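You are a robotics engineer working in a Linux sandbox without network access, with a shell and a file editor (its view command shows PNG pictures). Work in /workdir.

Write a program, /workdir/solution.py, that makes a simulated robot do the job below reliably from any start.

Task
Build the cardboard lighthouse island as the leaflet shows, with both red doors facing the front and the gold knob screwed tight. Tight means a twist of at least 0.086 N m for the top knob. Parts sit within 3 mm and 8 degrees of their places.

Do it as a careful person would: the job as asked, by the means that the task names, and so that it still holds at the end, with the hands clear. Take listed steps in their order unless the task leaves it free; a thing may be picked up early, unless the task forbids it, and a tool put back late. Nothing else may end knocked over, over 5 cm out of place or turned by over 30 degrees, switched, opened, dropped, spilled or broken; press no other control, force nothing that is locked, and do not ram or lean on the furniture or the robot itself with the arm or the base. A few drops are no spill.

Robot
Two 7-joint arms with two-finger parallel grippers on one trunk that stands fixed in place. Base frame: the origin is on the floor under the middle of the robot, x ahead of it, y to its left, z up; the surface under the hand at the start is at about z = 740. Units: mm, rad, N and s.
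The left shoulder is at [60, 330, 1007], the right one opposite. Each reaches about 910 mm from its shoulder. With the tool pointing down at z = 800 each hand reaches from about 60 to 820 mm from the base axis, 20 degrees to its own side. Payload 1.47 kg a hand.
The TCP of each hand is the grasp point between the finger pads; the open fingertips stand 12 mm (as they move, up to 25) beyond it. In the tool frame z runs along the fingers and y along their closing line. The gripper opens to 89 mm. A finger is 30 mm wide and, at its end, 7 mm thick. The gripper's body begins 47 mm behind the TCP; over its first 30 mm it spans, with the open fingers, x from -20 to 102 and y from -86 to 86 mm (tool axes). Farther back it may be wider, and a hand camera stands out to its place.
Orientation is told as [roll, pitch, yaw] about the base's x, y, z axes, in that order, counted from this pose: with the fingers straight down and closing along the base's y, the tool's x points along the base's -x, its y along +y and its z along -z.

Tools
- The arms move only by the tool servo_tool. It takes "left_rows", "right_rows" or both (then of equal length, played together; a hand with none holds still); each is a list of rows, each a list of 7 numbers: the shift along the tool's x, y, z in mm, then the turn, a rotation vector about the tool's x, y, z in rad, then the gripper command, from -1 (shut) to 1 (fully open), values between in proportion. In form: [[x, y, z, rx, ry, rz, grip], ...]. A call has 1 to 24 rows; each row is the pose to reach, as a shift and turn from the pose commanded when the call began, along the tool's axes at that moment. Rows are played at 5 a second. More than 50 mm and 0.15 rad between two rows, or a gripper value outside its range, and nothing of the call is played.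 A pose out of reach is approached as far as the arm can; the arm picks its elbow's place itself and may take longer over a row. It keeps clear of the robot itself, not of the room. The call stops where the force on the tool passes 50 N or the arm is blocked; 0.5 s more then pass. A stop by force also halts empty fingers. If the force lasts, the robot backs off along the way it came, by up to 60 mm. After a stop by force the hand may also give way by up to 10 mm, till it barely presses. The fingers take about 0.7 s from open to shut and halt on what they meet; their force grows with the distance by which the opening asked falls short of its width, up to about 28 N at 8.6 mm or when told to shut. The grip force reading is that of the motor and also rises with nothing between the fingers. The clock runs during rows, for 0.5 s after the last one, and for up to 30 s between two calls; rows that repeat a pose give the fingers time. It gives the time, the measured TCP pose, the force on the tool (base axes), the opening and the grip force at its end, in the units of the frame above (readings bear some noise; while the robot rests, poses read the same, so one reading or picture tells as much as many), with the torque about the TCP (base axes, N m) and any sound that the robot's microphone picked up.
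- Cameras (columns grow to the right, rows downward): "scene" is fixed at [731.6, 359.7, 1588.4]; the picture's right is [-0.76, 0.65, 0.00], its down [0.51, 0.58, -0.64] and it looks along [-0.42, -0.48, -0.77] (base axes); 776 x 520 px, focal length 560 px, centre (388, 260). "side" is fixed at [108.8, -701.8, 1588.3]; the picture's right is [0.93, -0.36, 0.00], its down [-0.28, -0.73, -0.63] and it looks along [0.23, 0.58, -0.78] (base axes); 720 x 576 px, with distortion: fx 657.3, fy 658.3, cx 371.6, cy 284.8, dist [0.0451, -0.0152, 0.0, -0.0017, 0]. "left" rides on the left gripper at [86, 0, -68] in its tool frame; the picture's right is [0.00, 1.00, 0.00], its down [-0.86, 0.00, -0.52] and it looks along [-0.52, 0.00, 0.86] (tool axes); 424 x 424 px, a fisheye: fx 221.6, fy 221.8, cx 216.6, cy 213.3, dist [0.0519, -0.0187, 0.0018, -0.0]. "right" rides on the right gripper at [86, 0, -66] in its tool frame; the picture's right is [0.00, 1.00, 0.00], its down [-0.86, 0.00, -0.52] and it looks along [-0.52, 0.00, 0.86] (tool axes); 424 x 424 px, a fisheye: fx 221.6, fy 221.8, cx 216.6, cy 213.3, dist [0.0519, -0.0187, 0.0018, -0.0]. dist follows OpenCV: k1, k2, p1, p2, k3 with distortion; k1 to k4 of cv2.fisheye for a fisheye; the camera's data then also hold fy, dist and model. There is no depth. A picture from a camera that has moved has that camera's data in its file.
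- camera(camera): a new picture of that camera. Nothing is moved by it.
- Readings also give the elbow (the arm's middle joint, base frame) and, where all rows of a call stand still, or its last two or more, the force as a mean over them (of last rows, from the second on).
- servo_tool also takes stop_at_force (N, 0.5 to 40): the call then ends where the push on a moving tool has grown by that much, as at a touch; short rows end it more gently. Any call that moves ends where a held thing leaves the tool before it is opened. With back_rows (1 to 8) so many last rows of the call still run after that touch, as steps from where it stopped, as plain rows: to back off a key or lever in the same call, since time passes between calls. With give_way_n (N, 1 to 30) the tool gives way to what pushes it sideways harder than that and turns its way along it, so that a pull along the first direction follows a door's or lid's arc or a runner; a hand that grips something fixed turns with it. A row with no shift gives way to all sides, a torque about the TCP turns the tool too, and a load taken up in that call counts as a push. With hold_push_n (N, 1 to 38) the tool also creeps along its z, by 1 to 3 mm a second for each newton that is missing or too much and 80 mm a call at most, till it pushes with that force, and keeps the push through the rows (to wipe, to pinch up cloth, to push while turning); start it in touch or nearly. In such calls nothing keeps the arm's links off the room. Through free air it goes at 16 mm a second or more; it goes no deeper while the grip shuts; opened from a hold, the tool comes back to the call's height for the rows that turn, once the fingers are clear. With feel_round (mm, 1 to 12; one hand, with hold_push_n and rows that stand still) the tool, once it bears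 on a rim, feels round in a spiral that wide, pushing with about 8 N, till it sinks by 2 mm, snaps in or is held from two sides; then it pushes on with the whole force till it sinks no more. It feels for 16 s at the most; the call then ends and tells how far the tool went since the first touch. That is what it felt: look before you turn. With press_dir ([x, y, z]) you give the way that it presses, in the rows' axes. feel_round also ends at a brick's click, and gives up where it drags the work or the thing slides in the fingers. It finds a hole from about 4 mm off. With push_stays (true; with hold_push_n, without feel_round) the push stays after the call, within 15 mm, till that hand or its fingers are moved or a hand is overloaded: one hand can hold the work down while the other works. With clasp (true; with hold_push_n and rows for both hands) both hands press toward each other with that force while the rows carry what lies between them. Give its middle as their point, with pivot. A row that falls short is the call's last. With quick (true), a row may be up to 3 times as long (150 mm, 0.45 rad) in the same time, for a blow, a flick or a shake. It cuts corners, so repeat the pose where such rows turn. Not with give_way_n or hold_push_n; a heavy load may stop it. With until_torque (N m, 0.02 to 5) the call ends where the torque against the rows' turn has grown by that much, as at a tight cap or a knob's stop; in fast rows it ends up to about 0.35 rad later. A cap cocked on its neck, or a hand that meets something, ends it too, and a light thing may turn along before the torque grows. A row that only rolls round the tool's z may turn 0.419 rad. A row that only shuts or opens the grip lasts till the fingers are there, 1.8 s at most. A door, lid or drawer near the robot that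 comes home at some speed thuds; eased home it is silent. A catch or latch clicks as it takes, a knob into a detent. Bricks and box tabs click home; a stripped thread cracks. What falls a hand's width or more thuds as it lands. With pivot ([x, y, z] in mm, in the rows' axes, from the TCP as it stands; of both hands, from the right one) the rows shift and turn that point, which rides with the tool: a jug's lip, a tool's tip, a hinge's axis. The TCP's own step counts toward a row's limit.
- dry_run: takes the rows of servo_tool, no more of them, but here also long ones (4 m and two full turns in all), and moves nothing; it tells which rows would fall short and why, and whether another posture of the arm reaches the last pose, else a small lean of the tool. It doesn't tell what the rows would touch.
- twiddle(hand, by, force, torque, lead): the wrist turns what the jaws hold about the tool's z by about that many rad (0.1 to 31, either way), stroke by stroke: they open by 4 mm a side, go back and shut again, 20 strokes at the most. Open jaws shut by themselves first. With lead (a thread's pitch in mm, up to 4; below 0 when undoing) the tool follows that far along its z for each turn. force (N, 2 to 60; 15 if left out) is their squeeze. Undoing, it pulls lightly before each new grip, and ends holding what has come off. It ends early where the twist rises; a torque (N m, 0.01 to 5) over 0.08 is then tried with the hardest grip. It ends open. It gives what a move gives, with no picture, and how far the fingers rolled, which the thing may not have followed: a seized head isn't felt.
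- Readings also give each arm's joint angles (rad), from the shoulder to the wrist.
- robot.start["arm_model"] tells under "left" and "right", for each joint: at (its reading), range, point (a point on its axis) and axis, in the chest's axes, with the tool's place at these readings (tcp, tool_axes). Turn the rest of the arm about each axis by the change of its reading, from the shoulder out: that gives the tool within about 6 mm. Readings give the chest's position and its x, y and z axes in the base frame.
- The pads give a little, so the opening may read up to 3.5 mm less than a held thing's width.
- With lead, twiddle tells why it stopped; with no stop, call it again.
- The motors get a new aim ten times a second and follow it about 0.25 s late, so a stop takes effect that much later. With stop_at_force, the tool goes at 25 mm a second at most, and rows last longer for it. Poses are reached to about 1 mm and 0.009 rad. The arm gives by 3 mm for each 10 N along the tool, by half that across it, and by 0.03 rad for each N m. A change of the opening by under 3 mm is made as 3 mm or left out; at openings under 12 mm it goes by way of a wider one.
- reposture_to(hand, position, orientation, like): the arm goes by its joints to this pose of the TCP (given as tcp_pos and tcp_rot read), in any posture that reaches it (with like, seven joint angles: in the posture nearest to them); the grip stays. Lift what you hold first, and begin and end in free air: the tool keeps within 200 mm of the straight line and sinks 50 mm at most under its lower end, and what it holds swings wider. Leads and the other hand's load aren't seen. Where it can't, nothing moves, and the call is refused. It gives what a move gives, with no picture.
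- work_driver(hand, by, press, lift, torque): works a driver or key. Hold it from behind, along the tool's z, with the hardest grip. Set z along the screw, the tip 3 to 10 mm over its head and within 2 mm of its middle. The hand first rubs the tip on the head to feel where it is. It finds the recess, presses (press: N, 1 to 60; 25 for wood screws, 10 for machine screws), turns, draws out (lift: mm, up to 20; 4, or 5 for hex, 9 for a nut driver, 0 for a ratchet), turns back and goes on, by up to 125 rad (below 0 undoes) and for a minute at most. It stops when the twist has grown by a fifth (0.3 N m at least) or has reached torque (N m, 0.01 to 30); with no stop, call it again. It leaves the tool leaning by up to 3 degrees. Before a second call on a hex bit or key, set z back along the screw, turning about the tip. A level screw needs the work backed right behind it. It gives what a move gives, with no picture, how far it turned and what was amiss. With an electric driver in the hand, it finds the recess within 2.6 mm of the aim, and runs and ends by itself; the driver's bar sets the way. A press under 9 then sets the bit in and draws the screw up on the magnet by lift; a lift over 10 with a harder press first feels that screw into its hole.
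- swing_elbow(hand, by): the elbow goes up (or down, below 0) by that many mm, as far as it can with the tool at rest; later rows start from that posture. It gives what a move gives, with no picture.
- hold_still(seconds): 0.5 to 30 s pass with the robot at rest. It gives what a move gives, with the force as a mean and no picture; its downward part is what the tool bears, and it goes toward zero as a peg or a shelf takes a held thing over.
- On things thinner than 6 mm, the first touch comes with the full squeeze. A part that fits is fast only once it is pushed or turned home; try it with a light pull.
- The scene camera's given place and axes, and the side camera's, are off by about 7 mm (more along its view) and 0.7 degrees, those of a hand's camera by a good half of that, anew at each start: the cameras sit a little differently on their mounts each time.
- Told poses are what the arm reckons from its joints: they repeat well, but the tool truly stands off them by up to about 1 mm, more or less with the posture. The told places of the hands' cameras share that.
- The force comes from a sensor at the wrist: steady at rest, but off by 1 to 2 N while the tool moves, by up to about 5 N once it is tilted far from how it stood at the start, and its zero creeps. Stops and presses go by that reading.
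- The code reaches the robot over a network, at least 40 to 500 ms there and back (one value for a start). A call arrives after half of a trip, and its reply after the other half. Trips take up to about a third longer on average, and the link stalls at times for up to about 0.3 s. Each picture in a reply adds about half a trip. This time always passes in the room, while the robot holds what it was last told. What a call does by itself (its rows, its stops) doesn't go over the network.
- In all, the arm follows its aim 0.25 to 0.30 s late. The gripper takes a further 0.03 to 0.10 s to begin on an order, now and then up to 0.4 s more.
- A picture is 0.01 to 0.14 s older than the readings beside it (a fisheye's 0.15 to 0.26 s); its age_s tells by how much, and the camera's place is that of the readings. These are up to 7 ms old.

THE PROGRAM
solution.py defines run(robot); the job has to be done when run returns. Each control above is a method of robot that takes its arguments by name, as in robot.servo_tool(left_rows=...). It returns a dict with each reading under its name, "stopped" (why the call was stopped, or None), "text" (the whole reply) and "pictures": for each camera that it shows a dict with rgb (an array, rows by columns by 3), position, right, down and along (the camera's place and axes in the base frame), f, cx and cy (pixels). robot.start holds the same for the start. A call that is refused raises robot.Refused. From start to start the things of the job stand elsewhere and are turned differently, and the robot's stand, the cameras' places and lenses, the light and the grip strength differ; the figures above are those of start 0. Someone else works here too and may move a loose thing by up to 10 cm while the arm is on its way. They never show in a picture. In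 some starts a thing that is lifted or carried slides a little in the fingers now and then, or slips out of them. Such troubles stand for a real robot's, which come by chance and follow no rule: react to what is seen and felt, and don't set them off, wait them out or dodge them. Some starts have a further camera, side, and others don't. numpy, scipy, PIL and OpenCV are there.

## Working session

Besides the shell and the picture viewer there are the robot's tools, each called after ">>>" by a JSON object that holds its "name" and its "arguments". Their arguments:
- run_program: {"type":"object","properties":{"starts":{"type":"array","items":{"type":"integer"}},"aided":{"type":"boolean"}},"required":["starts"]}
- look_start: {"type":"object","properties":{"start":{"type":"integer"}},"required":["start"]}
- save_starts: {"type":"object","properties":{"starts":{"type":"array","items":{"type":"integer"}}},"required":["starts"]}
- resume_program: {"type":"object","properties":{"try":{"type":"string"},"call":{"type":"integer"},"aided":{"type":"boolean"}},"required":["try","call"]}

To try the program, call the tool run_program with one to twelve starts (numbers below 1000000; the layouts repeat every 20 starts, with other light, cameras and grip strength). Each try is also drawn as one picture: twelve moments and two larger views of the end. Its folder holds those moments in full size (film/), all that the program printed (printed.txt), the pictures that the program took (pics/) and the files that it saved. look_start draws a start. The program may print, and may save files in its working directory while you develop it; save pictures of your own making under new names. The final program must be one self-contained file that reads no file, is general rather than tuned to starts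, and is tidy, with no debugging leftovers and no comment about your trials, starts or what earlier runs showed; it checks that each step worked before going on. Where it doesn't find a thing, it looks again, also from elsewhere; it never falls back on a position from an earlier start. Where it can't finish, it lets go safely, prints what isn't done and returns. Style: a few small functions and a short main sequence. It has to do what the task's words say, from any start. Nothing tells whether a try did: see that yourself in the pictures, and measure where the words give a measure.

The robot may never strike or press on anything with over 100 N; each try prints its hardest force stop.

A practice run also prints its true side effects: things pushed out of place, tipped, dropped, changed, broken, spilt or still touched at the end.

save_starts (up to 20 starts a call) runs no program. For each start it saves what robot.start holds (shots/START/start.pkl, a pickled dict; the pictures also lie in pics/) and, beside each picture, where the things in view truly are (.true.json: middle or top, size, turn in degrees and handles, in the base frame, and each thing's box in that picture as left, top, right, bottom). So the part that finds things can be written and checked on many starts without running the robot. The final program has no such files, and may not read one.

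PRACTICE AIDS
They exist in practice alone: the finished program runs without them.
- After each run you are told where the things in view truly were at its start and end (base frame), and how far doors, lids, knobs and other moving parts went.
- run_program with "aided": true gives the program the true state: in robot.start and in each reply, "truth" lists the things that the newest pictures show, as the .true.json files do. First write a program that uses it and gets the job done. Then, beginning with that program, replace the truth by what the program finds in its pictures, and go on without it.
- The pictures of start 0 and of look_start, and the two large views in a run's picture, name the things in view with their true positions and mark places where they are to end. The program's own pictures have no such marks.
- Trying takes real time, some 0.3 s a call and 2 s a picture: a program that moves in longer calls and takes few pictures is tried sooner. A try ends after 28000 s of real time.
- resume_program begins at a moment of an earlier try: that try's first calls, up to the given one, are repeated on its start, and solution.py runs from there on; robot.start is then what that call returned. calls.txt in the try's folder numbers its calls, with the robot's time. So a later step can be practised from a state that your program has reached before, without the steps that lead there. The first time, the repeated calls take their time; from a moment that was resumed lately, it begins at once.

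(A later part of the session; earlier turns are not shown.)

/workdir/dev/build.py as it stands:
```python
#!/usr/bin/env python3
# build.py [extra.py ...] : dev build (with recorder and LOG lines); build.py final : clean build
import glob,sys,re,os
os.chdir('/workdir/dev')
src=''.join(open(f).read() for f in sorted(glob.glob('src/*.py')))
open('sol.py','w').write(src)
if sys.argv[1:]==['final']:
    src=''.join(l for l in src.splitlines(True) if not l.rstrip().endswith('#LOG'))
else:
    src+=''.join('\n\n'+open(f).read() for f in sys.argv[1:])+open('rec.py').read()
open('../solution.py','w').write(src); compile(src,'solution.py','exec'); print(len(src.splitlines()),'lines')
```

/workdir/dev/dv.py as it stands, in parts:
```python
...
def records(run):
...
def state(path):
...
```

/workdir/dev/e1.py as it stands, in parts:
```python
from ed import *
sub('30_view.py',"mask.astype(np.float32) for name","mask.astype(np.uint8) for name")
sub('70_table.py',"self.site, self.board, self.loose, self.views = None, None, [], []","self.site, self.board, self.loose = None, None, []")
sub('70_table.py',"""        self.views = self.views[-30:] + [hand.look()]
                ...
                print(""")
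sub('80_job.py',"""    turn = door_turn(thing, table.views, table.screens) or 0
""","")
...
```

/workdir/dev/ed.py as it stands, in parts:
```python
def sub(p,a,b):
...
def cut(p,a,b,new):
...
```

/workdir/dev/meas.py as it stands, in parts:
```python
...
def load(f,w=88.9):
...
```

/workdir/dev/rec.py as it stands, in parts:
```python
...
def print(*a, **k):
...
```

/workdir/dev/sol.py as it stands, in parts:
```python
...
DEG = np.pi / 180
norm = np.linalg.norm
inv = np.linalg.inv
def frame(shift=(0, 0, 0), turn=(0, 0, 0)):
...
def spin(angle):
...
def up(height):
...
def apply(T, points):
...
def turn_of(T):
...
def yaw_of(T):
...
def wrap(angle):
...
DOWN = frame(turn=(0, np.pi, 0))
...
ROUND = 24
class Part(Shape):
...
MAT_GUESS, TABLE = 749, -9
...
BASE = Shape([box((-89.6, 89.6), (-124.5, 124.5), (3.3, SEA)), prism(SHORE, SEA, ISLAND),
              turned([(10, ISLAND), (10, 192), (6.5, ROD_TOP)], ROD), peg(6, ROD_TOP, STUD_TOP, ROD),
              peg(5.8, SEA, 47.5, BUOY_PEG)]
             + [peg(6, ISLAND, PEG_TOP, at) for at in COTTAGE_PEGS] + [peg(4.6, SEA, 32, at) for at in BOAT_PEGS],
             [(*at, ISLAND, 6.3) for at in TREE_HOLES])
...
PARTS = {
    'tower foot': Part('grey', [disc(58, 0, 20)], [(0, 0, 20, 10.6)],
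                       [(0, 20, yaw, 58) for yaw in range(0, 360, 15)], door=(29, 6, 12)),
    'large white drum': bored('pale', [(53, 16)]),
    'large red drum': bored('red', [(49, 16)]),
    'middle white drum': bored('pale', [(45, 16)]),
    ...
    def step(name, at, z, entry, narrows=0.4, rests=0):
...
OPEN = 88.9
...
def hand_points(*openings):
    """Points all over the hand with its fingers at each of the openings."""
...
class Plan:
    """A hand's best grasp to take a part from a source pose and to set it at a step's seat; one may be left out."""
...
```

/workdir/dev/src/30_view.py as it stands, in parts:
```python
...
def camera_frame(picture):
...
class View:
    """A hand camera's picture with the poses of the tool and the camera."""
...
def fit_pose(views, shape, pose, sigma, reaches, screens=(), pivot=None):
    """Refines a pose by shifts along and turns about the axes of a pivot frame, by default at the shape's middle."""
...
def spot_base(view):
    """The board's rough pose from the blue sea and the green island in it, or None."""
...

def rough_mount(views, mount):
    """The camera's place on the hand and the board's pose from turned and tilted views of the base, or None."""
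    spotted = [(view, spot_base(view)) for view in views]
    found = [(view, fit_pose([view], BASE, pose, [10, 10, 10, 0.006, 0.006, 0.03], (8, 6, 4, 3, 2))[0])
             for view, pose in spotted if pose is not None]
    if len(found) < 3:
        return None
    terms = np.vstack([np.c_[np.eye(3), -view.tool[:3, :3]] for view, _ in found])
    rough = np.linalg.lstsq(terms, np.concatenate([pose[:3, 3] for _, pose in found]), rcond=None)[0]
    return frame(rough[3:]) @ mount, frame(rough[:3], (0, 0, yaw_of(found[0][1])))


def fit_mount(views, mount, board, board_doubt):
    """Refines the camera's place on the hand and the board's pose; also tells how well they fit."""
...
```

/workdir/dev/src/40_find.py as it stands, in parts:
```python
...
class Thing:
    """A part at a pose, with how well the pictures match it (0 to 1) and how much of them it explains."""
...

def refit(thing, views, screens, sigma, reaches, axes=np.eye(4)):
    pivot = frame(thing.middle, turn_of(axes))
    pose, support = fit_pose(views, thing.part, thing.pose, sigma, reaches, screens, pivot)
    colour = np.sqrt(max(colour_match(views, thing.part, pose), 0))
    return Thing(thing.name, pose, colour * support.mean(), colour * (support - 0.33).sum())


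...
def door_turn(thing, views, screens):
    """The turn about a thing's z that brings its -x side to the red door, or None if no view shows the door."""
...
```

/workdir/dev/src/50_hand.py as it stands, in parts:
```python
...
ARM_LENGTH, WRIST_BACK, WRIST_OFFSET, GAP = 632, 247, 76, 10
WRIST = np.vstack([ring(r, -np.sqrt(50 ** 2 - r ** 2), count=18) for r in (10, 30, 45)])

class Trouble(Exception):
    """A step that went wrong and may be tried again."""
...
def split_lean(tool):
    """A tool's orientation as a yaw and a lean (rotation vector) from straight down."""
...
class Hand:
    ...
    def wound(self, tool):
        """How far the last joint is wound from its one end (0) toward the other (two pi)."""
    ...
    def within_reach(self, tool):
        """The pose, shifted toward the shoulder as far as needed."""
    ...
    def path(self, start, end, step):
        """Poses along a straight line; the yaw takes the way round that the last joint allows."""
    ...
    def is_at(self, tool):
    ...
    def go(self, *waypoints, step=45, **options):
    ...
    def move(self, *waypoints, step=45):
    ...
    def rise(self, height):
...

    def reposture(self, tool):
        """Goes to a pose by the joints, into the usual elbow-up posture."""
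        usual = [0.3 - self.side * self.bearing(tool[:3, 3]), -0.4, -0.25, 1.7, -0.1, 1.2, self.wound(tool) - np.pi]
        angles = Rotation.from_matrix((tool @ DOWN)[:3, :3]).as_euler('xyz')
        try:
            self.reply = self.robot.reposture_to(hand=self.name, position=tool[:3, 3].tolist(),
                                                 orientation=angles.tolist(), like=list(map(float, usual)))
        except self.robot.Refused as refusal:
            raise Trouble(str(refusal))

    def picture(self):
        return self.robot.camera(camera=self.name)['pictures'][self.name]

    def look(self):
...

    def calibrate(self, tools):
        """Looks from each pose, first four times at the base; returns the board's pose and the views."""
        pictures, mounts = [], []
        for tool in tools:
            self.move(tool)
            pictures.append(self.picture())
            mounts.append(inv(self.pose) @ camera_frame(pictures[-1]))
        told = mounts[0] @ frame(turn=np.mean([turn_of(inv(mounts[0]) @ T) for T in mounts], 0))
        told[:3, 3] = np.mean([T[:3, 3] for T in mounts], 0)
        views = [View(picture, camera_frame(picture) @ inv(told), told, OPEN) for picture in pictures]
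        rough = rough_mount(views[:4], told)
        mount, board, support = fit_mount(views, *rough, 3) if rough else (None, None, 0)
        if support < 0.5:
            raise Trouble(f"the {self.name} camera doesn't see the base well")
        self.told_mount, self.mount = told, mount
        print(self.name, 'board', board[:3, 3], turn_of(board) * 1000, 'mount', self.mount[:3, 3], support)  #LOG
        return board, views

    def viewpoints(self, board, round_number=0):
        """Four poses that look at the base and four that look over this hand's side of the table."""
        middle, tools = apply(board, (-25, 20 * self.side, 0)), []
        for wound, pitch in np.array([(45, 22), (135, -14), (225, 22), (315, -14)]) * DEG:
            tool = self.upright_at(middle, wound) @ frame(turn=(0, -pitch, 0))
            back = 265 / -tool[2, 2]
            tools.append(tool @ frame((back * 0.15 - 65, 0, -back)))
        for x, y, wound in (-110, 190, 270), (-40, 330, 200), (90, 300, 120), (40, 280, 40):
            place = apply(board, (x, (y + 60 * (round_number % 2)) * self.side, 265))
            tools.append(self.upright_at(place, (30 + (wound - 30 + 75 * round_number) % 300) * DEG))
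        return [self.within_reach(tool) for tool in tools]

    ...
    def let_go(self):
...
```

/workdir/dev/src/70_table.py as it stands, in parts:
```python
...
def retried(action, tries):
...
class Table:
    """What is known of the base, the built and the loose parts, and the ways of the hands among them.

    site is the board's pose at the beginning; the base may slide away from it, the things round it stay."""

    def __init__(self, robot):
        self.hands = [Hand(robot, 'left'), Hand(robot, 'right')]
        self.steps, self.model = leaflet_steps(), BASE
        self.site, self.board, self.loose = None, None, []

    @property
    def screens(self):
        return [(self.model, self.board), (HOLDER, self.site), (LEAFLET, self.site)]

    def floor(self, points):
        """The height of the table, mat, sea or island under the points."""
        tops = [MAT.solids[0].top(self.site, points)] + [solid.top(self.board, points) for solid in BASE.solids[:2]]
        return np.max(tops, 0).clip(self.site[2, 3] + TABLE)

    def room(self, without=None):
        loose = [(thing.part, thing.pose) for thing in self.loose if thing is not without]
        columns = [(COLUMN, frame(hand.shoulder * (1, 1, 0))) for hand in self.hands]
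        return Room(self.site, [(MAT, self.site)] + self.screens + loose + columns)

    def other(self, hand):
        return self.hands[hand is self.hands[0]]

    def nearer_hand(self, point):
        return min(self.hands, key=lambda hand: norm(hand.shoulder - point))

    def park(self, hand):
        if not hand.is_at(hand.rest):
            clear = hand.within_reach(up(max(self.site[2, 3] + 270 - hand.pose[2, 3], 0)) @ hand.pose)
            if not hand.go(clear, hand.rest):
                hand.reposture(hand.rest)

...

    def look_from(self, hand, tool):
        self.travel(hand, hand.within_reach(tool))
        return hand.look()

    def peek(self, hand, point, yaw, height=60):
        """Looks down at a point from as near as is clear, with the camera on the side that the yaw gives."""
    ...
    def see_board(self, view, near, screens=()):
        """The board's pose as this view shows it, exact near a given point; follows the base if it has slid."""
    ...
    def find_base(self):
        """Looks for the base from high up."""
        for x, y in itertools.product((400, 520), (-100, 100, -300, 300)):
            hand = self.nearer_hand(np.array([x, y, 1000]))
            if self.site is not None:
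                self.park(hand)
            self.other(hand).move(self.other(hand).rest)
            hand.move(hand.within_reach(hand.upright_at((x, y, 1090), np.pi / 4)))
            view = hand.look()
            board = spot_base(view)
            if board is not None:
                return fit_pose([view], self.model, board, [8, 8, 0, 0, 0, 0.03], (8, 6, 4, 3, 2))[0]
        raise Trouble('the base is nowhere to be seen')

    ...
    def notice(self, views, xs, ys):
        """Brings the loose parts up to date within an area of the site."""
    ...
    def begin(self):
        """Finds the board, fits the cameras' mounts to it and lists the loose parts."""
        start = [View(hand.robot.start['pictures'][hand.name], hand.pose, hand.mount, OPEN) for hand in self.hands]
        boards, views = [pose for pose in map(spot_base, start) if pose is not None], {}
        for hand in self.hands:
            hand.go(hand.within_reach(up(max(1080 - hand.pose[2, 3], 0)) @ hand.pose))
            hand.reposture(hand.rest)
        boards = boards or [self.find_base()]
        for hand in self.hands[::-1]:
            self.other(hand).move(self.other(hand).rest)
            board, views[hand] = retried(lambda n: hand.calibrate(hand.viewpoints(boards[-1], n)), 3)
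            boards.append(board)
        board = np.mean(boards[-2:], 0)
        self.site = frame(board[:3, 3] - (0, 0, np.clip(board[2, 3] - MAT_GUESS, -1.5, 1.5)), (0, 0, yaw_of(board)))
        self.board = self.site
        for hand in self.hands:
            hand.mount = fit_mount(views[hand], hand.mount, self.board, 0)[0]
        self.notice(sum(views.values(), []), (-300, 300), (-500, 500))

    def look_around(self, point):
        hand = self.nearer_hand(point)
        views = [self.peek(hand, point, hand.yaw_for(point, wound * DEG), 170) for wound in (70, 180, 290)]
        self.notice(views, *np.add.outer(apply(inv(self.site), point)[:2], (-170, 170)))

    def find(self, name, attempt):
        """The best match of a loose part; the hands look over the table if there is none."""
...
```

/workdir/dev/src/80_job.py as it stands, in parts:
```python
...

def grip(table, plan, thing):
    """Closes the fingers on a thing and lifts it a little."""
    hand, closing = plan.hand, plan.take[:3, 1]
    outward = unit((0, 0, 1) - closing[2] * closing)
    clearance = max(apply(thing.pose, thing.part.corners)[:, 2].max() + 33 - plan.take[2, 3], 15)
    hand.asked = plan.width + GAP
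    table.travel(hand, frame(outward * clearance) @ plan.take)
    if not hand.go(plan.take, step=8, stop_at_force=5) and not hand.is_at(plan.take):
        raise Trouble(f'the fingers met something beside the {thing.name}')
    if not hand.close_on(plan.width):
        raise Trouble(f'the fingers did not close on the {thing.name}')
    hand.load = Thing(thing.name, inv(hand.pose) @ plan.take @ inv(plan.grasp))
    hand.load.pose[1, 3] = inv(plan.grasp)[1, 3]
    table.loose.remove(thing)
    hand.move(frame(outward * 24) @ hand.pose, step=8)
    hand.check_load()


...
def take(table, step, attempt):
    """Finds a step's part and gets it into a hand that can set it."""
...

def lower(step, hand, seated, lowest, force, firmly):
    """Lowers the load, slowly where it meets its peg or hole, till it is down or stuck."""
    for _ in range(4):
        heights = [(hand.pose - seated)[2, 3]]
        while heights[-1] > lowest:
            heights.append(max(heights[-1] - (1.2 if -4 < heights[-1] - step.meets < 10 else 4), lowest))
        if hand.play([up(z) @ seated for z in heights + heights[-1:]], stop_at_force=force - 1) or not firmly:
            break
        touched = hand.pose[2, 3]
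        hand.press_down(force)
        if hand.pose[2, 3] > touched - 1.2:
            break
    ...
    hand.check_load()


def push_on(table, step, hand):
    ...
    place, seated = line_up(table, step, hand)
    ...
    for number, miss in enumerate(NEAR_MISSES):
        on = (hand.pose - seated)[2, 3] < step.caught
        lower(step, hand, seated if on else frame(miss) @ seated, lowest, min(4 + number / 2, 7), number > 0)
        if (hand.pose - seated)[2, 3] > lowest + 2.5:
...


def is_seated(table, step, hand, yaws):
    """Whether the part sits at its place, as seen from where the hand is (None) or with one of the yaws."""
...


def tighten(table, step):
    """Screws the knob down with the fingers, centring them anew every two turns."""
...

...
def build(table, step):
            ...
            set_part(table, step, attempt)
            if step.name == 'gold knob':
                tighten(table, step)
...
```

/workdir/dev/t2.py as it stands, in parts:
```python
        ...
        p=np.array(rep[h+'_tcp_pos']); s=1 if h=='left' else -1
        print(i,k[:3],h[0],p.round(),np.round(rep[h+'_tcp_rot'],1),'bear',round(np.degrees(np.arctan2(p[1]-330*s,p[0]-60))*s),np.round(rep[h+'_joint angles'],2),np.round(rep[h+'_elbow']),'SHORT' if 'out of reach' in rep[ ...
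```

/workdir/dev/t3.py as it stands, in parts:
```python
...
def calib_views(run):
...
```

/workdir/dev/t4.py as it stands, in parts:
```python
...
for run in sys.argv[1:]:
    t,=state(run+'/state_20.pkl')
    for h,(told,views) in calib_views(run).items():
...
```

View /workdir/v/a.png

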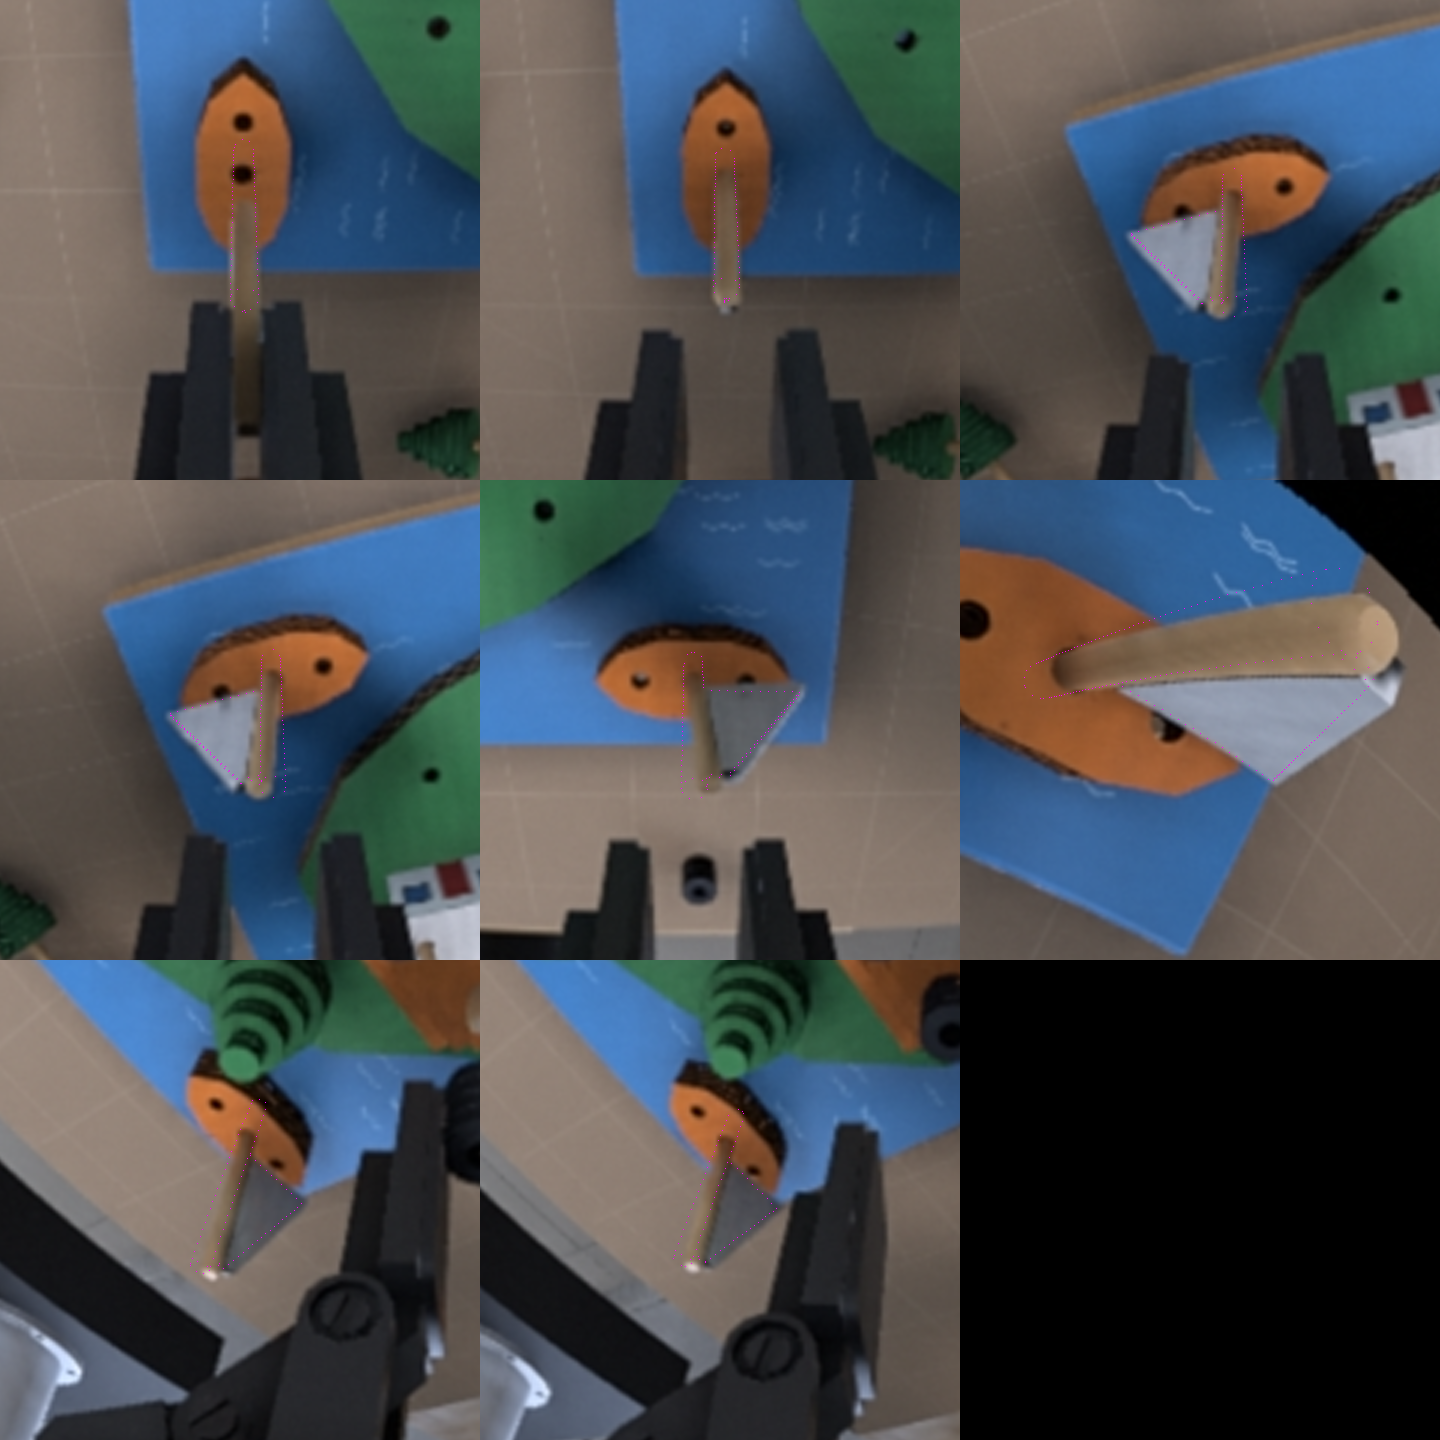

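View /workdir/runs/024_start32/film.png

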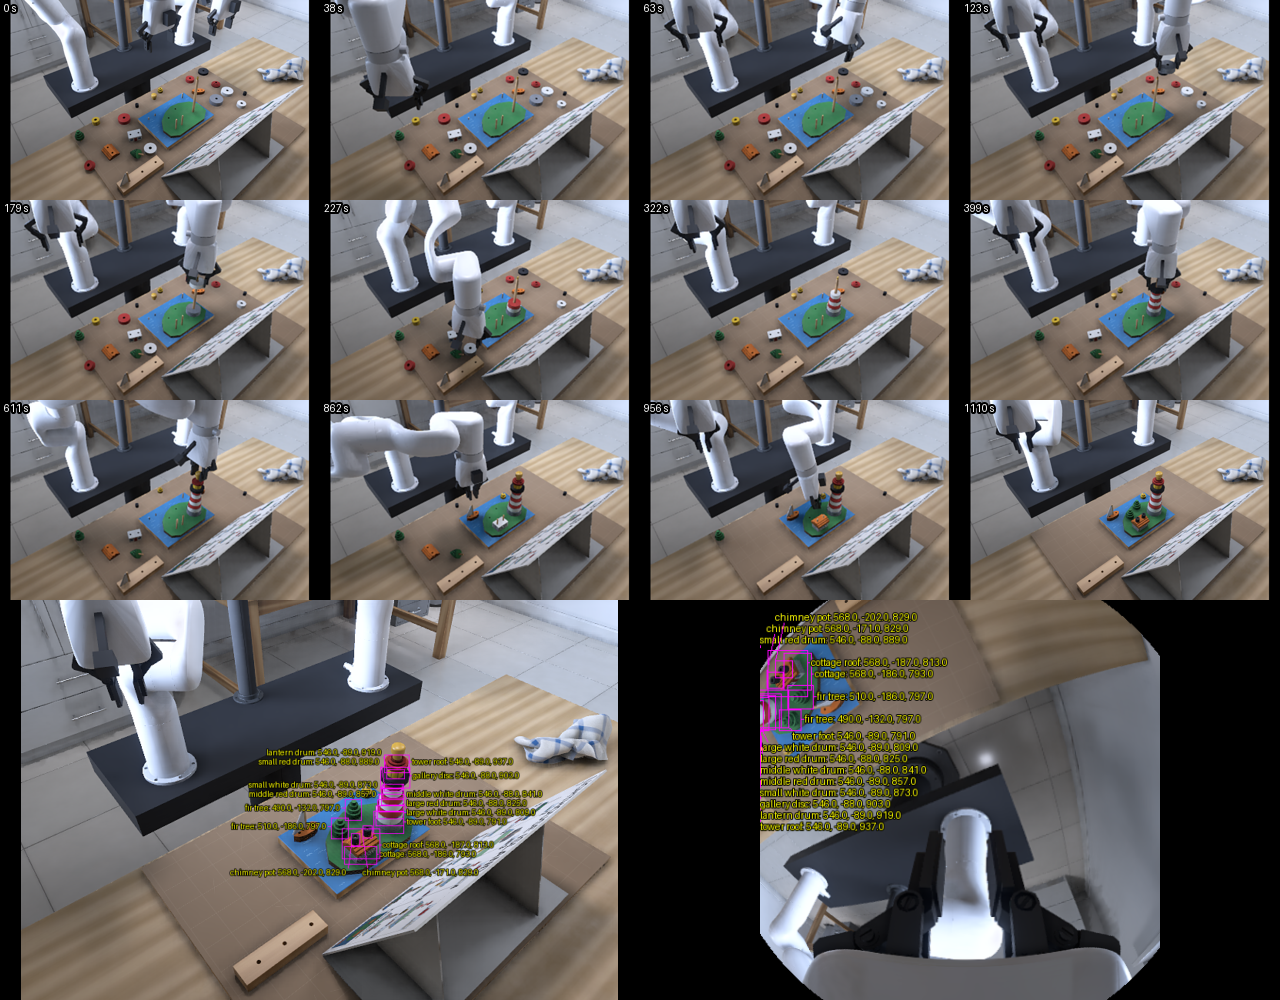

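```bash
cd /workdir/dev && cp -r src src_024 && cat > e.py <<'E'
from ed import *
# calibration
cut('30_view.py','def rough_mount(',None,'''def fit_mount(sights, told, error_of):
    """The camera's place on the hand, the errors of the joints' readings and the board's pose.

    sights are (view, the board's pose in its camera, weight); error_of gives what joint errors do to a view."""
    def unpack(x):
        return told @ frame(4 * x[:3], 0.007 * x[3:6]), 0.002 * x[6:13], start @ frame(x[13:16], (0, 0, x[16] / 100))

    def misses(x):
        mount, errors, board = unpack(x)
        gaps = [(inv(board) @ error_of(view, errors) @ view.tool @ mount @ seen, weight) for view, seen, weight in sights]
        return np.concatenate([x[:13], x[15:16]] + [w * np.r_[T[:3, 3] / 0.4, turn_of(T) / 0.004] for T, w in gaps])

    start = sights[0][0].camera @ sights[0][1]
    start = frame((*start[:2, 3], MAT_GUESS), (0, 0, yaw_of(start)))
    return unpack(optimize.least_squares(misses, np.zeros(17), loss='soft_l1').x)


def calibrate_views(views, told, error_of):
    """Sets the views' cameras right; returns the camera's place on the hand and the board's pose, or None."""
    guesses = [spot_base(view) for view in views[:4]]
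    for doubt, reaches in (10, (8, 6, 4, 3, 2, 1.5)), (3, (5, 4, 3, 2, 1.5)), (2, (3, 2, 1.5)):
        fits = [(view, *fit_pose([view], BASE, guess, [doubt] * 3 + [0.015] * 3, reaches))
                for view, guess in zip(views, guesses) if guess is not None]
        sights = [(view, inv(view.camera) @ pose, min(support.sum() / 700, 1))
                  for view, pose, support in fits if support.mean() > 0.6]
        if len(sights) < 3:
            return None
        mount, errors, board = fit_mount(sights, told, error_of)
        for view in views:
            view.camera = error_of(view, errors) @ view.tool @ mount
        guesses = [board] * len(views)
    print('   calibration', np.round([s.mean() for _, _, s in fits], 2), errors * 1000, board[:3, 3], mount[:3, 3])  #LOG
    return mount, board
''')
cut('50_hand.py','    def reposture(','    def picture(','''    def reposture(self):
        """Goes to the resting pose by the joints, into the usual elbow-up posture."""
        angles = Rotation.from_matrix((self.rest @ DOWN)[:3, :3]).as_euler('xyz')
        try:
            self.reply = self.robot.reposture_to(hand=self.name, position=self.rest[:3, 3].tolist(),
                                                 orientation=angles.tolist(), like=USUAL_POSTURE)
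        except self.robot.Refused as refusal:
            print('      refused', refusal)  #LOG
            self.move(self.rest)

    def chain(self, joints):
        """How the tool stands at these joint angles, compared with the arm's model."""
        model, T = self.robot.start['arm_model'][self.name], frame(self.robot.start['chest position'])
        for at, point, axis, angle in zip(model['at'], model['point'], model['axis'], joints):
            T = T @ frame(point, np.multiply(axis, angle - at)) @ frame(np.negative(point))
        return T

''')
sub('50_hand.py',"WRIST = np.vstack","USUAL_POSTURE = [0.1, -0.8, -0.2, 2.3, -0.2, 1.6, 0.3]\nWRIST = np.vstack")
sub('50_hand.py','''    @property
    def pose(self):''','''    @property
    def joints(self):
        return np.array(self.reply[self.name + '_joint angles'])

    @property
    def twisted(self):
        """Whether the upper arm has rolled so far that the shoulder may soon come to its end."""
        return abs(self.joints[2]) > 1.15

    @property
    def pose(self):''')
cut('50_hand.py','    def calibrate(','    def viewpoints(','''    def calibrate(self, tools):
        """Looks from each pose, first four times at the base; returns the board's pose and the views."""
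        def error_of(view, errors):
            return self.chain(joints[views.index(view)] + errors) @ inv(self.chain(joints[views.index(view)]))

        pictures, mounts, joints = [], [], []
        for tool in tools:
            if not self.go(tool) or self.twisted and abs(self.joints[0]) > 2.7:
                self.reposture()
                self.move(tool)
            pictures.append(self.picture())
            mounts.append(inv(self.pose) @ camera_frame(pictures[-1]))
            joints.append(self.joints)
        told = mounts[0] @ frame(turn=np.mean([turn_of(inv(mounts[0]) @ T) for T in mounts], 0))
        told[:3, 3] = np.mean([T[:3, 3] for T in mounts], 0)
        views = [View(picture, camera_frame(picture) @ inv(told), told, OPEN) for picture in pictures]
        found = calibrate_views(views, told, error_of)
        if found is None:
            raise Trouble(f"the {self.name} camera doesn't see the base well")
        self.told_mount, (self.mount, board) = told, found
        return board, views

''')
sub('50_hand.py',"if not self.go(tool) or self.twisted and abs(self.joints[0]) > 2.7:","if not self.go(tool):")
cut('70_table.py','    def park(','    def look_from(','''    def way(self, hand, goal):
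        """Poses that take a hand and its load over all that is in the way to a goal."""
        points = hand_points(round(hand.opening), round(max(hand.asked, hand.opening)))
        if hand.load:
            points = np.vstack([points, apply(hand.load.pose, hand.load.part.points)])
        room, poses = self.room(), [hand.pose] + hand.path(hand.pose, goal, 35)
        floor = self.site[2, 3] + 40
        heights = [pose[2, 3] + max(room.rise(hand, pose, points)[-1] + 10, floor - apply(pose, points)[:, 2].min(), 0)
                   for pose in poses]
        heights = ndimage.maximum_filter1d(heights, 3)
        heights = np.minimum(np.maximum.accumulate(heights), np.maximum.accumulate(heights[::-1])[::-1])
        return [hand.within_reach(up(z - pose[2, 3]) @ pose) for pose, z in zip(poses, heights)] + [goal]

    def park(self, hand):
        if not (hand.is_at(hand.rest) or hand.go(*self.way(hand, hand.rest))) or hand.twisted:
            hand.reposture()

    def travel(self, hand, goal):
        """Takes a hand to a goal, by way of its resting pose if the arm needs a better posture."""
        self.park(self.other(hand))
        hand.goal = goal
        if hand.twisted and norm((goal - hand.pose)[:3, 3]) > 120 or not hand.go(*self.way(hand, goal)):
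            print('      via rest', hand.name, hand.joints, hand.reply['stopped'])  #LOG
            self.park(hand)
            hand.move(*self.way(hand, goal))

''')
sub('70_table.py','''            if self.site is not None:
                self.park(hand)
''','')
cut('70_table.py','        for hand in self.hands:\n            hand.go(hand.within','    def look_around','''        for hand in self.hands:
            hand.go(hand.within_reach(up(max(1080 - hand.pose[2, 3], 0)) @ hand.pose))
            hand.reposture()
        self.site = self.board = boards[0] if boards else self.find_base()
        surveys = [retried(functools.partial(self.survey, hand), 3) for hand in self.hands[::-1]]
        board = np.mean([board for board, _ in surveys], 0)
        self.site = self.board = frame(board[:3, 3], (0, 0, yaw_of(board)))
        for board, views in surveys:
            for view in views:
                view.camera = self.site @ inv(board) @ view.camera
        self.notice(surveys[0][1] + surveys[1][1], (-300, 300), (-500, 500))

    def survey(self, hand, attempt):
        for each in self.hands:
            self.park(each)
        if attempt:
            self.site = self.board = self.find_base()
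            self.park(self.other(hand))
        return hand.calibrate(hand.viewpoints(self.board, attempt))

''')
sub('70_table.py',"boards, views = [pose for pose in map(spot_base, start) if pose is not None], {}","boards = [pose for pose in map(spot_base, start) if pose is not None]")
# refit pivot
cut('40_find.py','def refit(','    pose, support = fit_pose(views, thing.part','''def refit(thing, views, screens, sigma, reaches, pivot=None):
    pivot = frame(thing.middle) if pivot is None else pivot
''')
# job
sub('80_job.py','def grip(table, plan, thing):','def grip(table, plan, thing, lift=24):')
sub('80_job.py','outward * 24','outward * lift')
sub('80_job.py','def lower(step, hand, seated, lowest, force, firmly):','def lower(step, hand, seated, lowest, force):')
sub('80_job.py','stop_at_force=force - 1) or not firmly:','stop_at_force=force - 1):')
sub('80_job.py',', min(4 + number / 2, 7), number > 0)',', min(4 + number / 2, 7))')
cut('80_job.py','def is_seated(','def tighten(','''def see_seat(table, step, view):
    """A step's place as a view shows it, and the part as it is seen there."""
    seat, part = table.board @ step.place, PARTS[step.name]
    seat = table.see_board(view, seat[:3, 3], [(part, seat)]) @ step.place
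    tilt = 0.04 if part.stem else 0.02
    seen = refit(Thing(step.name, seat @ up(step.rests / 2)), [view], table.screens,
                 [0.7, 0.7, 3, tilt, tilt, 0.05], (6, 4, 3, 2, 1.5), seat)
    print(f'      seated {seen.match:.2f}', (inv(seat) @ seen.pose)[:3, 3], turn_of(inv(seat) @ seen.pose) / DEG)  #LOG
    return seat, seen


def is_seated(table, step, hand, yaws):
    """Whether the part sits at its place, as seen from where the hand is (None) or with one of the yaws."""
    for yaw in yaws:
        top = apply(table.board @ step.place, (0, 0, PARTS[step.name].height))
        seat, seen = see_seat(table, step, hand.look() if yaw is None else table.peek(hand, top, yaw))
        if seen.match > (0.22 if step.name == 'fir tree' else 0.45) and norm((seen.pose - seat)[:3, 3]) < 4.5 + step.rests:
            return True
    return False


def mind_door(table, step):
    """Looks at a seated part's door from the front, and turns the part on its rod till the door faces that way."""
    hand = table.nearer_hand(apply(table.board, step.place[:3, 3]))
    for _ in range(5):
        hand.asked = OPEN
        view = table.peek(hand, apply(table.board @ step.place, (-85, 0, 0)), yaw_of(table.board))
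        seat, seen = see_seat(table, step, view)
        door = door_turn(seen, [view], table.screens)
        if door is None:
            break
        askew = wrap(yaw_of(inv(seat) @ seen.pose) + door)
        print(f'      door {askew / DEG:.1f}')  #LOG
        if abs(askew) < 4 * DEG or seen.part.turns != ROUND:
            return
        thing = Thing(step.name, seat @ spin(askew))
        plans = [Plan(each, table.room(), step, thing.pose, seat) for each in table.hands]
        plan = min(plans, key=lambda plan: plan.cost)
        if not plan:
            break
        print(f'   plan {plan.hand.name} cost {plan.cost:.1f} lean', round(norm(split_lean(plan.take)[1]) / DEG), 'wound', round(plan.hand.wound(plan.take) / DEG), inv(plan.grasp)[:3, 3].round())  #LOG
        grip(table, plan, thing, lift=1.5)
        plan.hand.go(up(1.5) @ seat @ inv(plan.hand.load.pose))
        plan.hand.let_go()
        plan.hand.rise(50)
    raise Trouble(f"the {step.name}'s door doesn't face the front")


''')
sub('80_job.py','    table.loose.remove(thing)\n','    table.loose = [other for other in table.loose if other is not thing]\n')
sub('80_job.py','''            if step.name == 'gold knob':''','''            if PARTS[step.name].door:
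                mind_door(table, step)
            if step.name == 'gold knob':''')
E
python3 e.py && python3 build.py && grep -n "reposture\|axes=" src/*.py && cat > t5.py <<'E'
from t3 import *
def joints(run):
    R=[r for r in records(run) if not isinstance(r[2],str)]; out={'left':[], 'right':[]}
    for i,(k,kw,rep) in enumerate(R[:44]):
        if k=='camera': out[kw['camera']].append(np.array(last[kw['camera']+'_joint angles']))
        else: last=rep
    return R[0][2],out
class Rb: pass
for run in sys.argv[1:]:
    st,Q=joints(run); rb=Rb(); rb.start=st; t=Table(rb); sv=[]; t0=time.time()
    for h,(told,views) in calib_views(run).items():
        hand=t.hands[h=='right']
        m,b=calibrate_views(views,told,lambda v,e: hand.chain(Q[h][views.index(v)]+e)@inv(hand.chain(Q[h][views.index(v)])))
        sv.append((b,views))
    print(run,time.time()-t0)
    board = np.mean([board for board, _ in sv], 0)
    t.site = t.board = frame(board[:3, 3], (0, 0, yaw_of(board)))
    for board, views in sv:
        for view in views: view.camera = t.site @ inv(board) @ view.camera
    import io,contextlib
    with contextlib.redirect_stdout(io.StringIO()): t.notice(sv[0][1]+sv[1][1],(-300,300),(-500,500))
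    old,=state(run+'/state_20.pkl')
    print('  ',len(t.loose),len(old.loose),time.time()-t0,' '.join(f"{x.name[:2]}{x.name.split()[-1][:2]}:{x.match:.2f}/{max([o.match for o in old.loose if norm(o.middle-x.middle)<8],default=0):.2f}" for x in t.loose))
    print('   plan seated foot',[(round(p.cost,1),round(norm(split_lean(p.take)[1])/DEG) if p else None,p and p.take[:3,2].round(2).tolist()) for p in [Plan(h,t.room(),t.steps[0],t.board@t.steps[0].place@spin(.1),t.board@t.steps[0].place) for h in t.hands]])
E
python3 t5.py 024_start25 024_start24 024_start21 024_start30 024_start31 024_start32
```

```text
1611 lines
src/50_hand.py:132:    def reposture(self):
src/50_hand.py:136:            self.reply = self.robot.reposture_to(hand=self.name, position=self.rest[:3, 3].tolist(),
src/50_hand.py:166:                self.reposture()
src/70_table.py:63:            hand.reposture()
src/70_table.py:155:            hand.reposture()
   calibration [0.88 0.88 0.89 0.88 0.91 0.9  0.73 0.86] [-0.    0.    0.78 -0.23  0.1   0.31  0.35] [ 414.96 -105.06  749.16] [ 89.5    0.3  -70.18]
   calibration [0.79 0.89 0.85 0.86 0.8  0.71 0.73 0.69] [-0.   -0.56 -3.59  0.7   5.33  0.49 -0.15] [ 415.42 -106.1   749.26] [ 86.33   0.46 -74.11]
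024_start25 3.8534417152404785
   20 20 21.613173246383667 coro:0.54/0.31 tofo:0.72/0.49 toro:0.59/0.56 ladr:0.81/0.63 bobo:0.80/0.61 gadi:0.80/0.74 midr:0.84/0.55 ladr:0.73/0.55 fitr:0.53/0.41 smdr:0.77/0.64 midr:0.70/0.39 coco:0.62/0.42 bubu:0.65/0.42 smdr:0.70/0.45 sasa:0.55/0.49 ladr:0.55/0.39 chpo:0.64/0.55 fitr:0.47/0.36 gokn:0.61/0.39 chpo:0.51/0.38
   plan seated foot [(np.float64(3.5), 45, [-0.45, -0.55, -0.71]), (np.float64(3.4), 45, [-0.12, -0.7, -0.71])]
   calibration [0.83 0.88 0.84 0.87 0.85 0.88 0.7  0.79] [-0.    1.17 -0.62 -1.96  5.8   1.63  0.38] [513.45  -6.9  748.83] [ 85.72  -0.07 -66.55]
   calibration [0.86 0.91 0.86 0.89 0.88 0.86 0.86 0.88] [-0.    0.94  0.44  0.49 -0.36 -0.31  0.21] [515.01  -4.98 748.93] [ 80.     2.07 -67.1 ]
024_start24 4.024060487747192
   20 20 22.208036184310913 coro:0.59/0.59 ladr:0.82/0.76 midr:0.78/0.73 tofo:0.73/0.59 coco:0.70/0.71 ladr:0.73/0.54 bobo:0.72/0.55 fitr:0.59/0.60 midr:0.77/0.62 gadi:0.70/0.59 toro:0.52/0.38 fitr:0.63/0.58 smdr:0.73/0.62 bubu:0.65/0.56 ladr:0.73/0.75 smdr:0.73/0.73 sasa:0.49/0.44 chpo:0.53/0.51 gokn:0.63/0.58 chpo:0.53/0.43
   plan seated foot [(np.float64(3.4), 45, [-0.45, -0.55, -0.71]), (np.float64(3.4), 45, [0.41, -0.57, -0.71])]
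   calibration [0.85 0.86 0.91 0.8  0.85 0.86 0.77 0.82] [-0.    0.93  1.19 -1.1   0.13  2.15 -0.03] [ 613.89 -105.95  749.24] [ 80.72  -0.34 -63.4 ]
   calibration [0.82 0.85 0.86 0.85 0.77 0.72 0.72 0.74] [ 0.    0.89 -0.73 -0.08  0.93 -0.18 -0.44] [ 614.86 -104.73  748.86] [ 89.62   2.09 -69.84]
024_start21 3.747833251953125
   20 20 22.65002679824829 coro:0.56/0.56 tofo:0.77/0.75 bobo:0.78/0.78 ladr:0.77/0.77 gadi:0.73/0.69 toro:0.53/0.53 midr:0.76/0.74 smdr:0.73/0.71 ladr:0.71/0.70 midr:0.68/0.68 coco:0.54/0.54 fitr:0.49/0.48 bubu:0.57/0.56 ladr:0.65/0.64 smdr:0.64/0.62 sasa:0.51/0.49 fitr:0.43/0.45 chpo:0.57/0.55 gokn:0.64/0.57 chpo:0.50/0.46
   plan seated foot [(np.float64(3.5), 45, [-0.11, -0.7, -0.71]), (np.float64(3.5), 45, [0.41, -0.57, -0.71])]
   calibration [0.86 0.88 0.86 0.88 0.88 0.87 0.7  0.82] [ 0.   -0.46  0.3   0.05 -0.03  1.3  -0.22] [ 415.5  -104.09  748.63] [ 85.1    4.25 -68.65]
   calibration [0.83 0.9  0.86 0.86 0.82 0.77 0.83 0.83] [-0.    1.24 -0.56  0.69  0.2   1.5  -0.57] [ 415.77 -105.22  748.9 ] [ 80.54  -0.68 -65.59]
024_start30 3.7992067337036133
   20 20 22.432880401611328 coro:0.59/0.57 tofo:0.76/0.76 bobo:0.80/0.77 ladr:0.72/0.74 fitr:0.57/0.56 gadi:0.76/0.77 fitr:0.59/0.58 toro:0.54/0.55 midr:0.78/0.80 ladr:0.72/0.79 coco:0.63/0.63 midr:0.67/0.65 smdr:0.72/0.66 bubu:0.64/0.60 smdr:0.73/0.74 ladr:0.71/0.73 sasa:0.56/0.55 chpo:0.64/0.66 chpo:0.58/0.59 gokn:0.63/0.63
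   plan seated foot [(np.float64(3.5), 45, [-0.45, -0.55, -0.71]), (np.float64(3.4), 45, [-0.11, -0.7, -0.71])]
   calibration [0.87 0.9  0.9  0.88 0.9  0.92 0.84 0.84] [-0.   -0.08  0.55 -0.29 -0.22  0.25  0.34] [465.35  44.93 749.05] [ 81.48   1.21 -61.04]
   calibration [0.82 0.88 0.85 0.86 0.82 0.82 0.77 0.81] [-0.   -0.47  0.4  -0.13  0.42 -0.43 -0.3 ] [464.66  44.77 749.08] [ 86.9   -2.77 -62.82]
024_start31 3.7938742637634277
   20 20 22.794784784317017 toro:0.64/0.63 tofo:0.82/0.84 ladr:0.79/0.80 bobo:0.79/0.79 coro:0.50/0.49 gadi:0.78/0.78 midr:0.81/0.81 coco:0.63/0.59 smdr:0.76/0.77 midr:0.70/0.63 bubu:0.70/0.72 fitr:0.56/0.56 smdr:0.75/0.74 ladr:0.68/0.65 fitr:0.61/0.63 ladr:0.68/0.67 sasa:0.52/0.51 chpo:0.65/0.61 chpo:0.57/0.49 gokn:0.55/0.54
   plan seated foot [(np.float64(3.4), 45, [-0.45, -0.55, -0.71]), (np.float64(3.5), 45, [0.55, -0.45, -0.71])]
   calibration [0.87 0.87 0.93 0.87 0.88 0.88 0.84 0.87] [ 0.   -1.04  0.37  0.73 -1.48  0.31  0.03] [ 515.26 -154.96  748.99] [ 85.97  -0.43 -70.18]
   calibration [0.88 0.89 0.83 0.88 0.79 0.8  0.86 0.79] [-0.    0.37 -0.34 -0.04 -0.09  0.26  0.07] [ 515.25 -155.28  749.21] [ 88.16  -0.38 -66.1 ]
024_start32 3.3390655517578125
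   20 20 18.901432991027832 coro:0.57/0.57 tofo:0.81/0.74 bobo:0.78/0.75 ladr:0.77/0.78 ladr:0.83/0.81 toro:0.58/0.58 gadi:0.80/0.79 midr:0.82/0.80 fitr:0.58/0.57 coco:0.62/0.62 midr:0.69/0.69 bubu:0.70/0.69 fitr:0.56/0.56 smdr:0.75/0.75 smdr:0.72/0.72 ladr:0.73/0.74 sasa:0.55/0.55 chpo:0.61/0.61 gokn:0.70/0.67 chpo:0.65/0.64
   plan seated foot [(np.float64(3.5), 45, [-0.29, -0.64, -0.71]), (np.float64(3.4), 45, [0.07, -0.7, -0.71])]
```

```bash
cd /workdir/dev && cat > x.py <<'E'
_face = face_door
def face_door(table, thing):
    thing = _face(table, thing)
    if thing.name == 'tower foot':
        thing.pose = thing.pose @ spin(12 * DEG * np.sign(thing.pose[0, 1]))
    return thing
E
python3 build.py x.py
```

```text
1619 lines
```

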